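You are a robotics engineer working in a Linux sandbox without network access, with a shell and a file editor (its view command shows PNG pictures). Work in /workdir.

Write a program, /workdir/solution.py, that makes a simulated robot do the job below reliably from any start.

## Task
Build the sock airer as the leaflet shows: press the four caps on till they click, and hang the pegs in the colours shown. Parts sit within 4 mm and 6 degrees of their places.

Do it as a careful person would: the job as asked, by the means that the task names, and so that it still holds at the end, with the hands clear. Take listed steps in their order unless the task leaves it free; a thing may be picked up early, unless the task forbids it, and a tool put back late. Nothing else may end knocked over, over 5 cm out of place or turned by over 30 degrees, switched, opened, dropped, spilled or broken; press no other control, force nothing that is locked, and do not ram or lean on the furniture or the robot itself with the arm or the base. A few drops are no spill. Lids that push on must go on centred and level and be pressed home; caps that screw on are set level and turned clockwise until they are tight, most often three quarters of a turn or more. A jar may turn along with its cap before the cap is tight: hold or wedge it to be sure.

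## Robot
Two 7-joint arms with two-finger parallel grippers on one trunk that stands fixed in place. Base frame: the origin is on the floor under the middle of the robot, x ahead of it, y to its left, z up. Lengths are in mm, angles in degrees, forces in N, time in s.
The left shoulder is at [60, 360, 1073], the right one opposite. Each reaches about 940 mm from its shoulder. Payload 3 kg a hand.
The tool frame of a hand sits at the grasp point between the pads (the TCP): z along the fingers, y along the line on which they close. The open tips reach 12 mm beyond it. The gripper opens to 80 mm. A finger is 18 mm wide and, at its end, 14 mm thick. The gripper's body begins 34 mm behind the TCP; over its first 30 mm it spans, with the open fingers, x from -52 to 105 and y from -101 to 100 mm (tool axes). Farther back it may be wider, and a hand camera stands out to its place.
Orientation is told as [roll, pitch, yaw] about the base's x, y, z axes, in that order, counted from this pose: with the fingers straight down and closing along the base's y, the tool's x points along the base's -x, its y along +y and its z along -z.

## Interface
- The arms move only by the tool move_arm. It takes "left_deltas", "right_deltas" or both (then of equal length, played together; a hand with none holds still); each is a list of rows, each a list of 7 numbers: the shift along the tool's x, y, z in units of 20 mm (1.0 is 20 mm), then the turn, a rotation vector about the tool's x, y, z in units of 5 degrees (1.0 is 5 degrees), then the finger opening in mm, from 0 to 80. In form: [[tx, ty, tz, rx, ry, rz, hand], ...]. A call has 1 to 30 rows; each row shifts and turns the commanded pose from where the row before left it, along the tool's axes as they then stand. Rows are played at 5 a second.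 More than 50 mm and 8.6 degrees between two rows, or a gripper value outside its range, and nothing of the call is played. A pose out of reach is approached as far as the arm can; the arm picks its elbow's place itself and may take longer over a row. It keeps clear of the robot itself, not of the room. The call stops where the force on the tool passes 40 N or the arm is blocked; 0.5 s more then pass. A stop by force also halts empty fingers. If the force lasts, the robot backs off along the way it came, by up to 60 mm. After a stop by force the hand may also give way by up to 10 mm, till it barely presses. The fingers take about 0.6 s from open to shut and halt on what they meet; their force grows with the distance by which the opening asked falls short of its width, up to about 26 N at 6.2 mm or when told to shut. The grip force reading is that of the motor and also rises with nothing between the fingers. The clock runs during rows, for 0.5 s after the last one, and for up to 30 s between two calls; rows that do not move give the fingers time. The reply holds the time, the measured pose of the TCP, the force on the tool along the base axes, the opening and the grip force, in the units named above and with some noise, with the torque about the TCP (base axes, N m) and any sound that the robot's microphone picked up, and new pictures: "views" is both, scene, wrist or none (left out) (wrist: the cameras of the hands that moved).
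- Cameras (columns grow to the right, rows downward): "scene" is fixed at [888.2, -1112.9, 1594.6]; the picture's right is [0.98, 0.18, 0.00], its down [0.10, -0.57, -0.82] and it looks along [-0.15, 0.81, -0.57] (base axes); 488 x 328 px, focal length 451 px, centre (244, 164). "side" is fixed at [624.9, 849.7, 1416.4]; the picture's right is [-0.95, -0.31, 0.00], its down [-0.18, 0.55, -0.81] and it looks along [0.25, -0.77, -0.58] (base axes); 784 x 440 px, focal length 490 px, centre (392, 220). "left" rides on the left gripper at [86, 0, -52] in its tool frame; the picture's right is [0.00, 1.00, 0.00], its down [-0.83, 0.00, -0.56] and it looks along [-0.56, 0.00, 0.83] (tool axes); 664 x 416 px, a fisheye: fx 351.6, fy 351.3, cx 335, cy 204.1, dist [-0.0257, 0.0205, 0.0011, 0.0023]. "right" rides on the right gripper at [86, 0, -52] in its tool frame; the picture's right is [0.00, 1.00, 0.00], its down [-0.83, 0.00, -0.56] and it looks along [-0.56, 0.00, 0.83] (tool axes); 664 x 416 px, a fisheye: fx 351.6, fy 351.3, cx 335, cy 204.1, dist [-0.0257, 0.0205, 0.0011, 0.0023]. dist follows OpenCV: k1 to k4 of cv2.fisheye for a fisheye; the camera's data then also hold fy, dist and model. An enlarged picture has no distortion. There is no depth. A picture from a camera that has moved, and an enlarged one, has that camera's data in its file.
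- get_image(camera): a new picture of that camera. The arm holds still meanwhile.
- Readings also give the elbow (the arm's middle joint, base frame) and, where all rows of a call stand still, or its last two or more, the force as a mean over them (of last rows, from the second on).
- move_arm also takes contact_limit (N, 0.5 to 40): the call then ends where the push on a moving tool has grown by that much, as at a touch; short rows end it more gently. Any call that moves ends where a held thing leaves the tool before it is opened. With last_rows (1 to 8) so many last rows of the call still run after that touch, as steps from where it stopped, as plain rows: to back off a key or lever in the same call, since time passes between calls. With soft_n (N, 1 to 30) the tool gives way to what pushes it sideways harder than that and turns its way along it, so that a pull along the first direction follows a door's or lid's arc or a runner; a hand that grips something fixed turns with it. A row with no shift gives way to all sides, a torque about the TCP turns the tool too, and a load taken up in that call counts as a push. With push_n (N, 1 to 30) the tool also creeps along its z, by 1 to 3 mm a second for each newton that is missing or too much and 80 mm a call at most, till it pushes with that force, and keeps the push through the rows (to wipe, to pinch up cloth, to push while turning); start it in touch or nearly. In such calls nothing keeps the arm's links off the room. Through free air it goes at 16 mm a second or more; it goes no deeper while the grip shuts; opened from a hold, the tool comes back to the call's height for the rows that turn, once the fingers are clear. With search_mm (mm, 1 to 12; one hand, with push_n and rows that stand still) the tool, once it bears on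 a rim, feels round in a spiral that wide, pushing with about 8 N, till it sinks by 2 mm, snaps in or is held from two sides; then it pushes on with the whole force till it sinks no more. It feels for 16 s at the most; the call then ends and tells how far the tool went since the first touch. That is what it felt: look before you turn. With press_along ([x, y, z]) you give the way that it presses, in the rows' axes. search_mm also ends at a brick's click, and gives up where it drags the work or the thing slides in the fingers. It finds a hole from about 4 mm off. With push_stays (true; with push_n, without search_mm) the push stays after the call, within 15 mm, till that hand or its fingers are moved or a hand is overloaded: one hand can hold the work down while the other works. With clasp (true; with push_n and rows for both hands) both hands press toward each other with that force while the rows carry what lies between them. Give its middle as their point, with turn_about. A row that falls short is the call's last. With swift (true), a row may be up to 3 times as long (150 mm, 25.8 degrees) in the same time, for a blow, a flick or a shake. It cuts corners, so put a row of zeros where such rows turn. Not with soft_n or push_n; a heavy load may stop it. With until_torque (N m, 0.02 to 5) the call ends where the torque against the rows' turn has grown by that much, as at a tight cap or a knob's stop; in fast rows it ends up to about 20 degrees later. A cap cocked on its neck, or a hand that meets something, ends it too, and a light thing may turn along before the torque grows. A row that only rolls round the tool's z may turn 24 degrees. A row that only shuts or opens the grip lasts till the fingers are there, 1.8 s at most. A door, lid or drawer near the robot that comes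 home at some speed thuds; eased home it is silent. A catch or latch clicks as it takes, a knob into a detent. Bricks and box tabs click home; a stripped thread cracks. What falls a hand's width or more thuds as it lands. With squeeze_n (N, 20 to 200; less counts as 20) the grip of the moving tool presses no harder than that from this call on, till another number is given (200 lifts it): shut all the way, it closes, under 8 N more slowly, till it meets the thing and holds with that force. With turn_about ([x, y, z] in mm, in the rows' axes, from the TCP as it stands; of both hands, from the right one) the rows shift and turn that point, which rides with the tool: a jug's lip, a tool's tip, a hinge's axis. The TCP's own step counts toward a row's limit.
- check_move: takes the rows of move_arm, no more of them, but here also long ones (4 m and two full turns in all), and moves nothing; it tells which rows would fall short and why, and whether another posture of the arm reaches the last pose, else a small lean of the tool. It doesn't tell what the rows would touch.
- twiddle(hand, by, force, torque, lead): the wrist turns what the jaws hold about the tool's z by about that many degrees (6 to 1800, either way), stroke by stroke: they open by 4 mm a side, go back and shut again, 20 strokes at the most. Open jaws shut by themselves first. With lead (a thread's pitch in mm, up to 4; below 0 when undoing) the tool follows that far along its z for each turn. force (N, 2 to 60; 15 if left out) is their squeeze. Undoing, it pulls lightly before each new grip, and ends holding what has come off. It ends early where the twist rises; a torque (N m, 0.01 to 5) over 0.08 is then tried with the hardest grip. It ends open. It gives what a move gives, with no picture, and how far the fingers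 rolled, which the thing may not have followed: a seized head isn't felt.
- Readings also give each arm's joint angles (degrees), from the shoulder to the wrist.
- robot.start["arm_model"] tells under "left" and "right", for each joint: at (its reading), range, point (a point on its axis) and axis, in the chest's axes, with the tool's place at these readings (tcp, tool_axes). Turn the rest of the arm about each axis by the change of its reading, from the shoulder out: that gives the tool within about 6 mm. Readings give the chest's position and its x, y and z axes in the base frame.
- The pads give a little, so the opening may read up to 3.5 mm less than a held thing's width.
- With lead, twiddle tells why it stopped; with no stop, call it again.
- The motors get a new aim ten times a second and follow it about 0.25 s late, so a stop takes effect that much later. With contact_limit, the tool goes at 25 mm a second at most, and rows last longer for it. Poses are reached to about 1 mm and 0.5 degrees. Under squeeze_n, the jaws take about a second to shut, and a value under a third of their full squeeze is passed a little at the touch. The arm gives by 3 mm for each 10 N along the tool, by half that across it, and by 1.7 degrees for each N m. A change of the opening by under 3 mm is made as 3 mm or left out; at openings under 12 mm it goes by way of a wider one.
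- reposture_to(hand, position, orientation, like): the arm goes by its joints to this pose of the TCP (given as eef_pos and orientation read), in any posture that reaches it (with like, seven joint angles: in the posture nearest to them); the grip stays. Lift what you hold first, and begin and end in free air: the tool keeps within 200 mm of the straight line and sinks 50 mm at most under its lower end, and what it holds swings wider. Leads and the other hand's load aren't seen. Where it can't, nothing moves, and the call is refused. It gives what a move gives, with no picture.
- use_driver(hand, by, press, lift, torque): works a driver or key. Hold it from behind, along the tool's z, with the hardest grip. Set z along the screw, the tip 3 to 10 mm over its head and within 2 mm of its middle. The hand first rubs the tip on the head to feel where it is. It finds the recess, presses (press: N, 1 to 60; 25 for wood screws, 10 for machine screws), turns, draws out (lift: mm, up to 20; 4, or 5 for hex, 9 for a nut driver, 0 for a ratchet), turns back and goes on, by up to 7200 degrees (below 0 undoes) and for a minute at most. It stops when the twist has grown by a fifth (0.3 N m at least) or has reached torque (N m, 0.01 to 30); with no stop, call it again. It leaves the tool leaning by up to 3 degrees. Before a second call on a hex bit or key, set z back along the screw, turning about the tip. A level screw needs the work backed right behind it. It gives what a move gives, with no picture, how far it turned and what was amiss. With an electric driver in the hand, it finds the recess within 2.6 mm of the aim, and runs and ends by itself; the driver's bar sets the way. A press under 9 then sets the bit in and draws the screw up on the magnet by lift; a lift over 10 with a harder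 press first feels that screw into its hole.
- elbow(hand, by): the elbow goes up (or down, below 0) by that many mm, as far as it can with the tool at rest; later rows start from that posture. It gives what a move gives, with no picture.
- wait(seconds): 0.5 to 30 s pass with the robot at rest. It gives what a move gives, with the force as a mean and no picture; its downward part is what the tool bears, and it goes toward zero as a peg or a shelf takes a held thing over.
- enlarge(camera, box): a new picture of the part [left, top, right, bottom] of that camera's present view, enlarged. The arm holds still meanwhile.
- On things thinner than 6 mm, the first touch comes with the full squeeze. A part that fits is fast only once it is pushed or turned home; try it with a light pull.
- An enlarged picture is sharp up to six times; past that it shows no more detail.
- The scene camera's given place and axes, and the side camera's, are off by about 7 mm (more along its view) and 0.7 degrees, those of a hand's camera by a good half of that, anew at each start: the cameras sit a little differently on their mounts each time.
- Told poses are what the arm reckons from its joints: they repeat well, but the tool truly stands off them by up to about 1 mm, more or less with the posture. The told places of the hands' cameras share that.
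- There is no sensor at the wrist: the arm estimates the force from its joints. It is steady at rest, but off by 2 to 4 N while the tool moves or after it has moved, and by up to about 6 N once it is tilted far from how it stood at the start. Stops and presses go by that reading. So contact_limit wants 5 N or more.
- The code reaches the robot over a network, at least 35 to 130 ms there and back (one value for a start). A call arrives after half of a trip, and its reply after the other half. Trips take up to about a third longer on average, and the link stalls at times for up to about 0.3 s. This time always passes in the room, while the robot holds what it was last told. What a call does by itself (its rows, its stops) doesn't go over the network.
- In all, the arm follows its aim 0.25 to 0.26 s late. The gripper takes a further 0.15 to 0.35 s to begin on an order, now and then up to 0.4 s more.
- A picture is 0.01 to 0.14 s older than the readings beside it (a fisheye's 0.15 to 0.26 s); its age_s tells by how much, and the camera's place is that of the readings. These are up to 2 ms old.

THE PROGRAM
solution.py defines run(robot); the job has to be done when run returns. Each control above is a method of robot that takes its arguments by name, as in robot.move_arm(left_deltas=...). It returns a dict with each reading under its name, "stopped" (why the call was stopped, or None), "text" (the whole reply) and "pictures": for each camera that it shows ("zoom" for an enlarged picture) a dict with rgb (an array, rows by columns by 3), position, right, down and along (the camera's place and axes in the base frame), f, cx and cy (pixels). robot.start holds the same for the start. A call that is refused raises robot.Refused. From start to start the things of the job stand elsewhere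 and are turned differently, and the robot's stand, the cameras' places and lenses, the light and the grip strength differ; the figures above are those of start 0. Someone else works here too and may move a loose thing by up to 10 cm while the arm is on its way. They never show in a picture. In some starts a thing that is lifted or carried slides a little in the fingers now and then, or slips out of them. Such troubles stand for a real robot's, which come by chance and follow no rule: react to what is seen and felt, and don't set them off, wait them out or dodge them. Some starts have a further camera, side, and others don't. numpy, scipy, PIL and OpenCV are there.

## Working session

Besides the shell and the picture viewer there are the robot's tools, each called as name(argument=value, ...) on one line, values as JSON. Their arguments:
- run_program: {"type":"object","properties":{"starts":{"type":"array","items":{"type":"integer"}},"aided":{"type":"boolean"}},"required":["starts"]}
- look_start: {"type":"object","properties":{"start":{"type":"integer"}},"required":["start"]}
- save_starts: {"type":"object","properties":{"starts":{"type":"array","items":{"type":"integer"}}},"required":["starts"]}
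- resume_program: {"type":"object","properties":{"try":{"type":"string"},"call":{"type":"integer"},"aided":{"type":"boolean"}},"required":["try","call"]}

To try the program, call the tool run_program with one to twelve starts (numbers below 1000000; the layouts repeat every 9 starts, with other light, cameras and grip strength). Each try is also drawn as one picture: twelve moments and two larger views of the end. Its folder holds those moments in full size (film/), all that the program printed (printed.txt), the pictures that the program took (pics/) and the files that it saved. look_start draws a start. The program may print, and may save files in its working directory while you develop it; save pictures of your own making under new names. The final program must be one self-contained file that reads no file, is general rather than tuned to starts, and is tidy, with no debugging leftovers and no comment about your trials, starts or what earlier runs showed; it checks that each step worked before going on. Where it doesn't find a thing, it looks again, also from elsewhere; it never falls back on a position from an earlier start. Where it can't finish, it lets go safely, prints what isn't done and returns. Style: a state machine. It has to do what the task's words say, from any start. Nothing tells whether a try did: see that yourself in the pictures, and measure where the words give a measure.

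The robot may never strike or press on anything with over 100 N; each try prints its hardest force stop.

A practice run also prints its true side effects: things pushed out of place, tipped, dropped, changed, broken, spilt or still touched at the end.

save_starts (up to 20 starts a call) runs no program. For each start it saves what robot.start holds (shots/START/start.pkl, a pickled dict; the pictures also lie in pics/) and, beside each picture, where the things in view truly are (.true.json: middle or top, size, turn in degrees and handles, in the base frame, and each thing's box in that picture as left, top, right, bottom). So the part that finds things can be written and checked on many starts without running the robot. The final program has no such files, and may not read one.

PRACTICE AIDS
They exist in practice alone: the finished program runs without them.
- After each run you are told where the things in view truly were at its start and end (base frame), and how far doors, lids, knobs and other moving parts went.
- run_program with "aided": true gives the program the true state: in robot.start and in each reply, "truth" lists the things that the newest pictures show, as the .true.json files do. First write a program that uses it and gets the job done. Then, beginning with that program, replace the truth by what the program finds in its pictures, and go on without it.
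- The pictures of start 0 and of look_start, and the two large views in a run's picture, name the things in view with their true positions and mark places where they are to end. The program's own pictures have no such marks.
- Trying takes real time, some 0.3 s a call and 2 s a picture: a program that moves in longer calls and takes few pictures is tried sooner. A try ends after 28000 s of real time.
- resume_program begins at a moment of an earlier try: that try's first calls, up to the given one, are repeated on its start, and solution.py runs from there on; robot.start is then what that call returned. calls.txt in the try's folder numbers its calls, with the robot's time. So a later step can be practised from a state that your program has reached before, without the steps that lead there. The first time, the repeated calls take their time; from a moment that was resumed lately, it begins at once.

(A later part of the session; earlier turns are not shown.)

```bash
cd /workdir; cat src/f_finding.py src/hh_hauling.py
```

```text
# --------------------------------------------------------------------------
# Finding the parts on the table
# --------------------------------------------------------------------------

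CELL = 2.5
MAP_CORNER = np.array([470.0, -720.0])
MAP_SIZE = (264, 576)
MAP_CELLS = MAP_CORNER + CELL * np.moveaxis(np.indices(MAP_SIZE), 0, -1)
FLAT = (10, 10, 0.01, 0.01, 0.01, 6)       # the freedom of a part that lies on the table
FREE = (10, 10, 10, 8, 8, 8)
ACROSS = (5, 5, 1.5, 2, 2, 4)              # in a camera's axes
UPRIGHT = (10, 10, 0.01, 0.01, 0.01, 0.01)
LEANING = (10, 10, 0.01, 1, 1, 0.01)       # a peg has play in the block


def cells_of(points):
    """The map's row and column under each point."""
    cells = np.rint((np.asarray(points)[..., :2] - MAP_CORNER) / CELL).astype(int)
    return tuple(np.moveaxis(np.clip(cells, 0, np.subtract(MAP_SIZE, 1)), -1, 0))


class Sight:
    """A view's tones, and how far it sees before the hand or a known thing is in the way."""

    def __init__(self, view, blockers):
        self.view, self.tone = view, view.tone_image(0.7)
        self.pixels = np.dstack(np.meshgrid(*[np.arange(1, n, 3) for n in view.size]))
        self.rays = view.rays(self.pixels)
        self.range = self.range_to(view.hand + list(blockers))

    def range_to(self, boxes):
        hits = Boxes(boxes).first_hit(self.view.eye, self.rays.reshape(-1, 3), 1.5)
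        return hits.reshape(self.rays.shape[:2]).astype(np.float32)

    def at(self, image, pixels):
        """The nearest values in an image of any scale."""
        columns, rows = np.moveaxis(np.clip((pixels + 0.5) / self.view.size, 0, 0.9999), -1, 0)
        return image[(rows * image.shape[0]).astype(int), (columns * image.shape[1]).astype(int)]

    def sees(self, points, pixels):
        in_front = np.linalg.norm(points - self.view.eye, axis=-1) < self.at(self.range, pixels) + 2
        return in_front & self.view.frames(pixels, 1)

    def weight(self, points, pixels):
        """How much this view's word counts at these points."""
        offsets = self.view.eye - points
        return self.sees(points, pixels) * (400 * np.maximum(offsets[..., 2], 0) / np.sum(offsets ** 2, axis=-1)) ** 3


class TableMap:
    """The table as seen from straight above, put together from several views."""

    def __init__(self, views, blockers=()):
        self.views, self.blockers = views, list(blockers)
        self.sights = [Sight(view, blockers) for view in views]
        self.levels = {}
        self.seen = self.weight() > 1e-3
        self.bare = opened(self.seen & (self.colour("table", TABLE) > 0.3), 9)
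        if not self.bare.any():
            raise Trouble("the table is not in view")
        _, labels = cv2.connectedComponents(opened(self.bare | ~self.seen, 5))
        self.bare &= labels == np.bincount(labels[self.bare > 0]).argmax()
        self.table = cv2.fillConvexPoly(np.zeros(MAP_SIZE, np.uint8), cv2.convexHull(cv2.findNonZero(self.bare)), 1)

    def level(self, z):
        """For each view, the tones on this level and how much they count."""
        if z not in self.levels:
            points = np.dstack([MAP_CELLS, np.full(MAP_SIZE, z)])
            self.levels[z] = []
            for sight in self.sights:
                pixels = sight.view.pixels(points)
                tone, weight = sight.view.sample(pixels, sight.tone), sight.weight(points, pixels)
                self.levels[z].append((tone, weight.astype(np.float32)))
        return self.levels[z]

    def weight(self, z=TABLE):
        return sum(weight for _, weight in self.level(z))

    def colour(self, name, z):
        return sum(likeness(tone, name) * weight for tone, weight in self.level(z)) / (self.weight(z) + 1e-9)

    def guesses(self, kind, colour, resting, count):
        """The poses at which the part's footprint best covers its colour."""
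        corners = place(resting, SHAPES[kind].corners)
        standing = kind == "peg" and resting[2, 2] > 0.9
        level = TABLE + (corners[:, 2].max() - 8 if standing else min(corners[:, 2].max() * 0.6, 10))
        picture = self.colour(colour, round(level)).astype(np.float32)
        reach = int(np.linalg.norm(corners[:, :2], axis=1).max() / CELL) + 7
        is_round = kind in ("cap", "peg") and abs(resting[2, 2]) > 0.9
        yaws = [0] if is_round else np.arange(-90, 90, min(30, 180 / round(reach / 1.4)))
        scores = []
        for yaw in yaws:
            hull = cv2.convexHull(np.rint(16 * (corners @ turn(UP, yaw).T / CELL + reach)[:, 1::-1]).astype(np.int32))
            inside = cv2.fillConvexPoly(np.zeros((2 * reach + 1,) * 2, np.uint8), hull, 1, shift=4)
            away, depth = (cv2.distanceTransform(mask, cv2.DIST_L2, 3) for mask in (1 - inside, inside))
            core, fringe = depth > 1.2, (away > 1.5) & (away < 4.5)
            scores.append(cv2.filter2D(picture, -1, core / core.sum() - fringe / fringe.sum(), borderType=0))
        best, which = np.max(scores, axis=0) * self.table, np.argmax(scores, axis=0)
        peaks = np.argwhere((best == cv2.dilate(best, np.ones((9, 9), np.uint8))) & (best > 0.2))
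        peaks = sorted(map(tuple, peaks), key=lambda cell: -best[cell])[:count]
        ends = (0,) if is_round or kind in ("base", "rail", "bar") else (0, 180)
        return [flat_pose(*MAP_CELLS[cell], TABLE, yaws[which[cell]] + end) @ resting for cell in peaks for end in ends]

    def sight_weights(self, part):
        """How well each view shows the part."""
        return np.array([sight.weight(part.skin, sight.view.pixels(part.skin)).mean() for sight in self.sights])

    def examine(self, part, reach=7.0):
        """Fits the part in the views that show it well, and marks how sure it is, from 0 to 1."""
        weights = np.sqrt(self.sight_weights(part))
        chosen = [k for k in np.argsort(-weights)[:2] if weights[k] >= 0.4 * weights.max()]
        fits = [refit(part, self.views[k], reach, self.blockers) for k in chosen]
        marks = [(fit.support + coverage(self.views[k], visible_shape(part), fit.pose, part.colour, self.blockers)) / 2
                 for k, fit in zip(chosen, fits)]
        weights = weights[chosen] * [fit.seen for fit in fits] + 1e-9
        part.pose = fits[int(np.argmax(marks * weights))].pose
        return np.average(marks, weights=weights)

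    def find(self, kind, colour, count, resting):
        """Parts of this kind with their marks; false ones may be among them."""
        parts = [Part(kind, colour, guess) for guess in self.guesses(kind, colour, resting, count + 4)]
        return [(part, self.examine(part)) for part in parts]

    def cloud(self, colour, known):
        """The points in space that have this colour in every view that shows them, known parts aside."""
        cells, heights = MAP_CELLS[::2, ::2][self.table[::2, ::2] > 0], TABLE + np.arange(4, 240, 6)
        points = np.c_[np.repeat(cells, len(heights), axis=0), np.tile(heights, len(cells))]
        votes = np.zeros(len(points), int)
        inner = cv2.erode(self.table, np.ones((9, 9), np.uint8), borderValue=0)
        for sight in self.sights:
            pixels = sight.view.pixels(points)
            alike = cv2.dilate(opened(likeness(sight.tone, colour) > 0.3, 3), np.ones((3, 3), np.uint8))
            on_table = sight.view.on_level(sight.pixels, TABLE)
            telling = inner[cells_of(on_table)] & (sight.range_to(known) > 2e3)
            seen = sight.sees(points, pixels)
            keep = (sight.at(alike, pixels) > 0) | ~seen
            points, votes = points[keep], (votes + (seen & sight.at(telling, pixels)))[keep]
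        return points[votes >= 2]

    def free_guesses(self, kind, points):
        """Poses of a part along the line that runs through most of these points."""
        if len(points) < 5:
            return []
        shape, chance = SHAPES[kind], np.random.default_rng(0)
        points = chance.permutation(points)[:1500]
        starts, ends = chance.choice(points, (2, 600))
        ways, offsets = unit(ends - starts), points - ((starts + ends) / 2)[:, None]
        along = np.einsum("kna,ka->kn", offsets, ways)
        within = (np.sum(offsets ** 2, axis=2) - along ** 2 < (shape.width / 2 + 3) ** 2) & (np.abs(along) < shape.length / 2)
        inliers = points[within[np.argmax(within.sum(1) * np.any(ways, axis=1))]]
        if len(inliers) < 5:
            return []
        centre = inliers.mean(0)
        way = np.linalg.svd(inliers - centre, full_matrices=False)[2][0]
        along = (points - centre) @ way
        along = along[np.sum((points - centre) ** 2, axis=1) - along ** 2 < (shape.width / 2 + 3) ** 2]
        low, high = np.percentile(along[np.abs(along) < shape.length], (1, 99))
        middles = {round(at / 8) * 8 for at in (low + shape.length / 2, (low + high) / 2, high - shape.length / 2)}
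        level = turn(UP, heading(way)) @ turn(Y, angle_between(way, UP) - 90)
        spins = ([turn(X, roll) for roll in (0, -35, 35, 90)] if kind in ("rail", "bar") else
                 [turn(UP, end) @ turn(X, roll) for end in (0, 180) for roll in ((0, 45) if kind == "leg" else (0,))])
        return [pose_of(centre + middle * way, level @ spin @ LYING[kind][:3, :3]) @ pose_of(-shape.centre)
                for middle in middles for spin in spins]

    def examine_in_space(self, part, slack):
        """Fits the part in its best views at once, which tells its height too, and marks it."""
        weights = self.sight_weights(part)
        views = [self.views[k] for k in np.argsort(-weights)[:4] if weights[k] > 0.05 * weights.max()]
        if len(views) < 2:
            return 0.0 if part.askew else self.examine(part)
        shape = visible_shape(part)
        part.pose = fit_shape([(view, shape) for view in views], part.colour, part.pose, slack, 10,
                              blockers=self.blockers).pose
        fits = [fit_shape([(view, shape)], part.colour, part.pose, (0.5, 0.5, 0.5, 0.2, 0.2, 0.2), 1.5,
                          blockers=self.blockers) for view in views]
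        marks = [fit.support + coverage(view, shape, part.pose, part.colour, self.blockers) for view, fit in zip(views, fits)]
        return np.average(marks, weights=[fit.seen + 1e-9 for fit in fits]) / 2

    def shadiest_spot(self, base, things):
        """The spot on the tray's floor where its even light is most broken, these things aside, and how much."""
        xs, ys = (np.arange(3 - half, half - 3, 2) for half in TRAY_HALF)
        points = place(base.pose, grid(xs, ys, (TRAY_FLOOR + CAP_HEIGHT / 2,))).reshape(len(xs), len(ys), 3)
        total = weights = 0
        for sight in self.sights:
            pixels = sight.view.pixels(points)
            tone = sight.view.sample(pixels, sight.tone)
            clear = (sight.at(sight.range_to(things + sight.view.hand), pixels) > 2e3) & sight.view.frames(pixels, 2)
            clear = cv2.erode((clear & (likeness(tone, "teal") > 0.5)).astype(np.float32), np.ones((3, 3)))
            light = np.exp(tone[..., 2] / 2)
            detail = blurred(light, clear, 1) - blurred(light, clear, 2.5)
            for axis in (1, 0):       # the rims cast straight shadows
                detail -= np.ma.median(np.ma.array(detail, mask=clear == 0), axis, keepdims=True).filled(0)
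            weight = clear * np.sqrt(sight.weight(points, pixels))
            total, weights = total + weight * np.log1p(blurred(np.abs(detail), clear, 2) / 0.0012), weights + weight
        shading = blurred(total / (weights + 1e-9), weights / (np.median(weights) + 1e-9), 2.5, 0.1)
        return points.reshape(-1, 3)[shading.argmax()], shading.max()

    def share_of(self, colour, points):
        """How much of this colour the views show at these points."""
        alike, total = 0.0, 1e-3
        for sight in self.sights:
            pixels = sight.view.pixels(points)
            weights = sight.weight(points, pixels)
            alike, total = alike + weights @ likeness(sight.at(sight.tone, pixels), colour), total + weights.sum()
        return alike / total

    def ground(self):
        """How far each cell is from the table's edge or the leaflet, and boxes round the leaflet."""
        light = sum(tone[..., 2] * weight for tone, weight in self.level(TABLE)) > 0
        _, labels = cv2.connectedComponents(opened(self.table & self.seen & ~self.bare, 17))
        walls = []
        for label in np.flatnonzero(np.bincount(labels[light], minlength=1)[1:] * CELL ** 2 > 12000) + 1:
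            cells = MAP_CELLS[labels == label]
            for y in np.arange(cells[:, 1].min(), cells[:, 1].max(), 50):
                xs = cells[np.abs(cells[:, 1] - y - 25) <= 25, 0]
                walls.append(box((xs.min(), xs.max() + 100), (y, y + 50), (TABLE, TABLE + LEAFLET_HEIGHT)))
        to_walls = Boxes(walls).distance(np.dstack([MAP_CELLS, np.full(MAP_SIZE, TABLE + 50)]))
        return np.clip(to_walls, 0, CELL * cv2.distanceTransform(self.table, cv2.DIST_L2, 5)), walls


def opened(mask, size):
    return cv2.morphologyEx(mask.astype(np.uint8), cv2.MORPH_OPEN, np.ones((size, size), np.uint8))


def blurred(image, weights, width, doubt=1e-3):
    return cv2.GaussianBlur(image * weights, (0, 0), width) / (cv2.GaussianBlur(weights, (0, 0), width) + doubt)


def commonest_tone(view):
    """The tone that most of the table has in this view."""
    points = grid(np.arange(600, 960, 8), np.arange(-550, 550, 8), (TABLE,))
    pixels = view.pixels(points)
    found = tones(view.sample(pixels[view.frames(pixels) & ~Boxes(view.hand).hide(view.eye, points, 2)]))
    tone = np.median(found, axis=0)
    for _ in range(3):
        tone = np.median(found[np.linalg.norm(found[:, :2] - tone[:2], axis=1) < 0.15], axis=0)
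    return tone


def visible_shape(part):
    return PEG_ABOVE_BLOCK if part.in_block else part.shape


def refit(part, view, reach, blockers=()):
    """Fits a loose part in one view, near where it is thought to be."""
    sights = [(view, visible_shape(part))]
    if part.askew:
        return fit_shape(sights, part.colour, part.pose, ACROSS, reach, view.pose[:3, :3], blockers=blockers)
    if part.in_block:
        head = (PEG_NECK + PEG_LENGTH) / 2 * UP
        fit = fit_shape(sights, part.colour, part.pose, LEANING, reach, pivot=place(part.pose, head), blockers=blockers)
        return replace(fit, pose=shifted(part.pose, place(fit.pose, head) - place(part.pose, head)))
    slack = UPRIGHT if part.kind == "cap" and abs(part.pose[2, 2]) > 0.9 else FLAT
    lengthwise = turn(UP, heading(part.pose[:3, part.shape.axis]))
    return fit_shape(sights, part.colour, part.pose, slack, reach, lengthwise, blockers=blockers)


def refit_closely(part, view, blockers):
    """Fits a part before it is grasped, and tries the poses that are easily mistaken for its own."""
    as_known, poses = refit(part, view, 7, blockers), []
    if part.kind == "cap":
        foot = part.centre - CAP_HEIGHT / 2 * UP if part.askew else (*part.centre[:2], TABLE)
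        poses = [flat_pose(*foot, yaw) @ resting
                 for resting in RESTING["cap"] for yaw in range(0, 360, 360 if abs(resting[2, 2]) > 0.9 else 30)]
    elif part.kind != "peg" and as_known.firm[0] < 0.5:
        poses = [shifted(as_known.pose, by * as_known.pose[:3, part.shape.axis]) for by in range(-105, 110, 14)]

    def merit(fit):
        return fit.seen * (fit.support - 0.6)

    best = max([refit(replace(part, pose=pose), view, 5, blockers) for pose in poses], key=merit, default=as_known)
    return best if merit(best) > merit(as_known) + 4 and best.good(0.7) else as_known


def overlap(a, b):
    """The larger share of either part that lies in the other."""
    return max(np.mean(Boxes(p.boxes).distance(q.core) < 2.5) for p, q in ((a, b), (b, a)))


def block_round(pegs):
    """The peg block, as a box round the pegs that stand in it."""
    centre, size, yaw = cv2.minAreaRect(np.array([peg.pose[:2, 3] for peg in pegs], np.float32))
    half = np.r_[np.array(size) / 2 + BLOCK_MARGIN, BLOCK_HEIGHT / 2]
    return [(flat_pose(*centre, TABLE + BLOCK_HEIGHT / 2, yaw), half)]


# --------------------------------------------------------------------------
# Reading the leaflet
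# --------------------------------------------------------------------------

def plan_windows(view):
    """Windows round the teal patches on paper, the largest first: one is the plan from above."""
    tone = view.tone_image()
    paper = likeness(tone, "white") > 0.3
    _, _, stats, _ = cv2.connectedComponentsWithStats(opened(likeness(tone, "teal") > 0.5, 3))
    windows = []
    for left, top, width, height, area in sorted(stats[1:], key=lambda row: -row[4]):
        middle, half = np.array([left + width / 2, top + height / 2]), 0.85 * max(width, height) + 8
        low, high = np.maximum(middle - half, 0).astype(int), np.minimum(middle + half, view.size).astype(int)
        if area > 80 and paper[low[1]:high[1], low[0]:high[0]].mean() > 0.3:
            windows.append((*low, *high))
    return windows[:3]


def read_plan(view):
    """Each bar's peg colours from left to right, if this view shows the plan; else None."""
    tone = view.tone_image(1.5)
    inked = opened(tone[..., 2] < np.percentile(tone[..., 2], 85) - 0.35, 7)
    _, labels = cv2.connectedComponents(inked)
    label = labels[view.size[1] // 2, view.size[0] // 2]
    if not label:
        return None
    pixels = np.argwhere(labels == label)[::5, ::-1].astype(np.float32)
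    rays = view.rays(pixels)
    up_and_left = np.c_[np.arcsin(rays[:, 2]), np.arctan2(rays[:, 1], rays[:, 0])]
    signs = grid((1, -1), (1, -1))
    corners = pixels[np.argmax(up_and_left / up_and_left.std(0) @ signs.T, axis=0)]
    onto = cv2.getPerspectiveTransform((signs * (TRAY_HALF - 3)).astype(np.float32), corners)

    def colour_at(x, y):
        spots = cv2.perspectiveTransform(ring(4, 0, (x, y), 8)[None, :, :2], onto)[0]
        found = np.median(view.sample(spots, tone), axis=0)
        return max(COLOURS, key=lambda name: likeness(found, name))

    rows = {row: [colour_at(x, y) for y in PEG_HOLES] for row, x in ROWS.items()}
    has_caps = all(colour_at(x, y) == "teal" for x, y in signs * (SOCKET_X, SOCKET_Y))
    return rows if has_caps and set(rows["far"] + rows["near"]) <= set(PEG_COLOURS) else None



# --------------------------------------------------------------------------
# Sliding the base along the table
# --------------------------------------------------------------------------

HOOK_GAP = 8.0           # between the fingers and the rim that they are to draw
SPANNER_BITE = 61.0      # how far the open fingers turn astride a bar before they bear on it
SWING_RADIUS = 80.0      # the airer is turned on a curve, which keeps its corners on the table


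@dataclass
class Haul:
    """A way to slide the base: the tool in its frame, before and while it bears on it."""
    clear: np.ndarray
    bearing: np.ndarray
    opening: float = 80.0
    shuts: bool = False
    arm: Arm = None
    site: np.ndarray = None


def rim_hauls(way):
    """The open fingers draw the base by the inside of a rim."""
    side = 90 * round(heading(way) / 90)
    reach = np.abs(direction(side)[:2]) @ TRAY_HALF - 3 - HOOK_GAP - FINGER_HALF
    tools = [flat_pose(0, 0, 0, side) @ pose_of((reach, 0, TRAY_FLOOR + tip_reach(lean) + 0.5), axes)
             for lean in (0, 10, 20, 30) for axes in (hand_axes(0, lean), hand_axes(180, -lean))]
    return [Haul(tool, shifted(tool, (HOOK_GAP + 2) * direction(side))) for tool in tools]


def rail_hauls(way):
    """The hand pushes the airer sideways by the rear rail, which it holds down so that nothing tips."""
    rail = (0, -np.sign(way[1]) * SOCKET_Y, TRAY_FLOOR + LEG_SHOULDER + SLAT / 2 + 9)
    tools = [pose_of(rail, hand_axes(yaw, lean)) for yaw in (0, 180) for lean in (0, 12, -12)]
    return [Haul(tool, tool, 44.0, shuts=True) for tool in tools]


def spanner_hauls(angle):
    """The open fingers turn the airer by a bar, as a spanner would."""
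    bite, height = np.sign(angle) * SPANNER_BITE, TRAY_FLOOR + LEG_SHOULDER + 1.5 * SLAT + 3
    return [Haul(*(pose_of((x, 0, height), hand_axes(yaw + share * bite)) for share in (0.65, 1)))
            for x in ROWS.values() for yaw in (90, -90)]


def slid(start, end, share):
    """A pose on the arc from one place of the base to another."""
    change = inverse(start) @ end
    angle = heading(change[:3, 0])
    chord = change[:3, 3] * share * np.sinc(share * angle / 360) / np.sinc(angle / 360)
    return start @ pose_of(turn(UP, (share - 1) * angle / 2) @ chord, turn(UP, share * angle))


def swung(pose, angle, side):
    pivot = pose_of(side * SWING_RADIUS * Y)
    return pose @ pivot @ flat_pose(0, 0, 0, angle) @ inverse(pivot)


class Hauler:
    """Plans the base's ways; a way is a list of the places where it stops."""

    def __init__(self, scene, arms):
        self.scene, self.arms = scene, arms

    def way_home(self):
        """To the site; an airer is swung square first, and then shifted sideways."""
        base = self.scene.base.pose
        yaw = heading(base[:3, 0])
        if not self.scene.fitted:
            return [SITE] if np.abs(base - SITE)[:2, 3].max() > 14 or abs(yaw) > 6 else []
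        way = [swung(base, -yaw, np.sign(yaw))] if abs(yaw) > 8 else []
        return way + [SITE] * int(abs([base, *way][-1][1, 3] - SITE[1, 3]) > 25)

    def ways_aside(self):
        """The clear ways to other places for the airer, each with what it costs."""
        base = self.scene.base.pose
        if abs(heading(base[:3, 0])) > 8:
            return []
        shifts = [[shifted(SITE, y * Y)] for y in range(-350, 351, 70) if abs(SITE[1, 3] + y - base[1, 3]) > 45]
        swings = [way + [swung([base, *way][-1], 90 * side, side)] for way in [[]] + shifts for side in (1, -1)]
        return [(len(way) + np.dot(apart(way[-1], SITE), (1 / 300, 1 / 45)) + len(self.parts_in(way, 0)), way)
                for way in shifts + swings if self.is_clear(way)]

    def sweep(self, way, margin=12):
        stops = [self.scene.base.pose, *way]
        return [(raised(slid(start, end, share), 20), np.r_[TRAY_HALF + margin, 20])
                for start, end in zip(stops, way) for share in np.linspace(0, 1, 7)]

    def parts_in(self, way, margin=12):
        """The loose parts that the base would run into, the long bars last."""
        sweep = Boxes(self.sweep(way, margin))
        parts = [part for part in self.scene.loose if sweep.distance(part.skin).min() < 0 and not self.scene.rides(part)]
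        return sorted(parts, key=lambda part: part.kind == "bar")

    def is_clear(self, way):
        hx, hy = TRAY_HALF
        rims = spread(np.array([pose for pose, _ in self.sweep(way)]), along_loop(rounded(hx, hy, 11, 0), 20)[0])
        return Boxes(self.scene.block).distance(rims).min() > 12 and self.scene.ground[cells_of(rims)].min() > 0

    def can_go_and_return(self, way):
        stops = [self.scene.base.pose, *way]
        for start, end in [*zip(stops, way), *zip(way, stops)]:
            with self.scene.airer_at(start):
                if not self.haul(end):
                    return False
        return True

    def haul(self, site):
        """The best way to take hold for the slide to the site, or None."""
        scene, base = self.scene, self.scene.base.pose
        change = inverse(base) @ site
        way, angle = change[:3, 3], heading(change[:3, 0])
        if not all(job.done for job in scene.jobs if job.kind == "bar"):
            hauls = rim_hauls(way) if abs(angle) < 45 or not scene.fitted else []
        elif abs(angle) > 8:
            hauls = spanner_hauls(angle)
        else:
            hauls, site = rail_hauls(way), pose_of(site[:3, 3], base[:3, :3])
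        choices = []
        for arm, haul in itertools.product(self.arms, hauls):
            first, postures = rate(arm, [base @ haul.clear], haul.opening, Boxes(scene.boxes()), 60)
            last, _ = rate(arm, [site @ haul.clear], haul.opening, Boxes(scene.boxes(*scene.airer)), 60)
            mark = first[0] + last[0] - seconds_between(postures[0], arm.joints)
            for share in np.linspace(0, 1, 5):
                if mark > UNFIT / 2:
                    postures, margins = arm.kinematics.solve([slid(base, site, share) @ haul.bearing], postures, 12)
                    mark += UNFIT * (margins[0] < 0)
            choices.append((mark, replace(haul, arm=arm, site=site)))
        mark, haul = max(choices, key=lambda choice: choice[0], default=(UNFIT, None))
        return haul if mark > UNFIT / 2 else None
```

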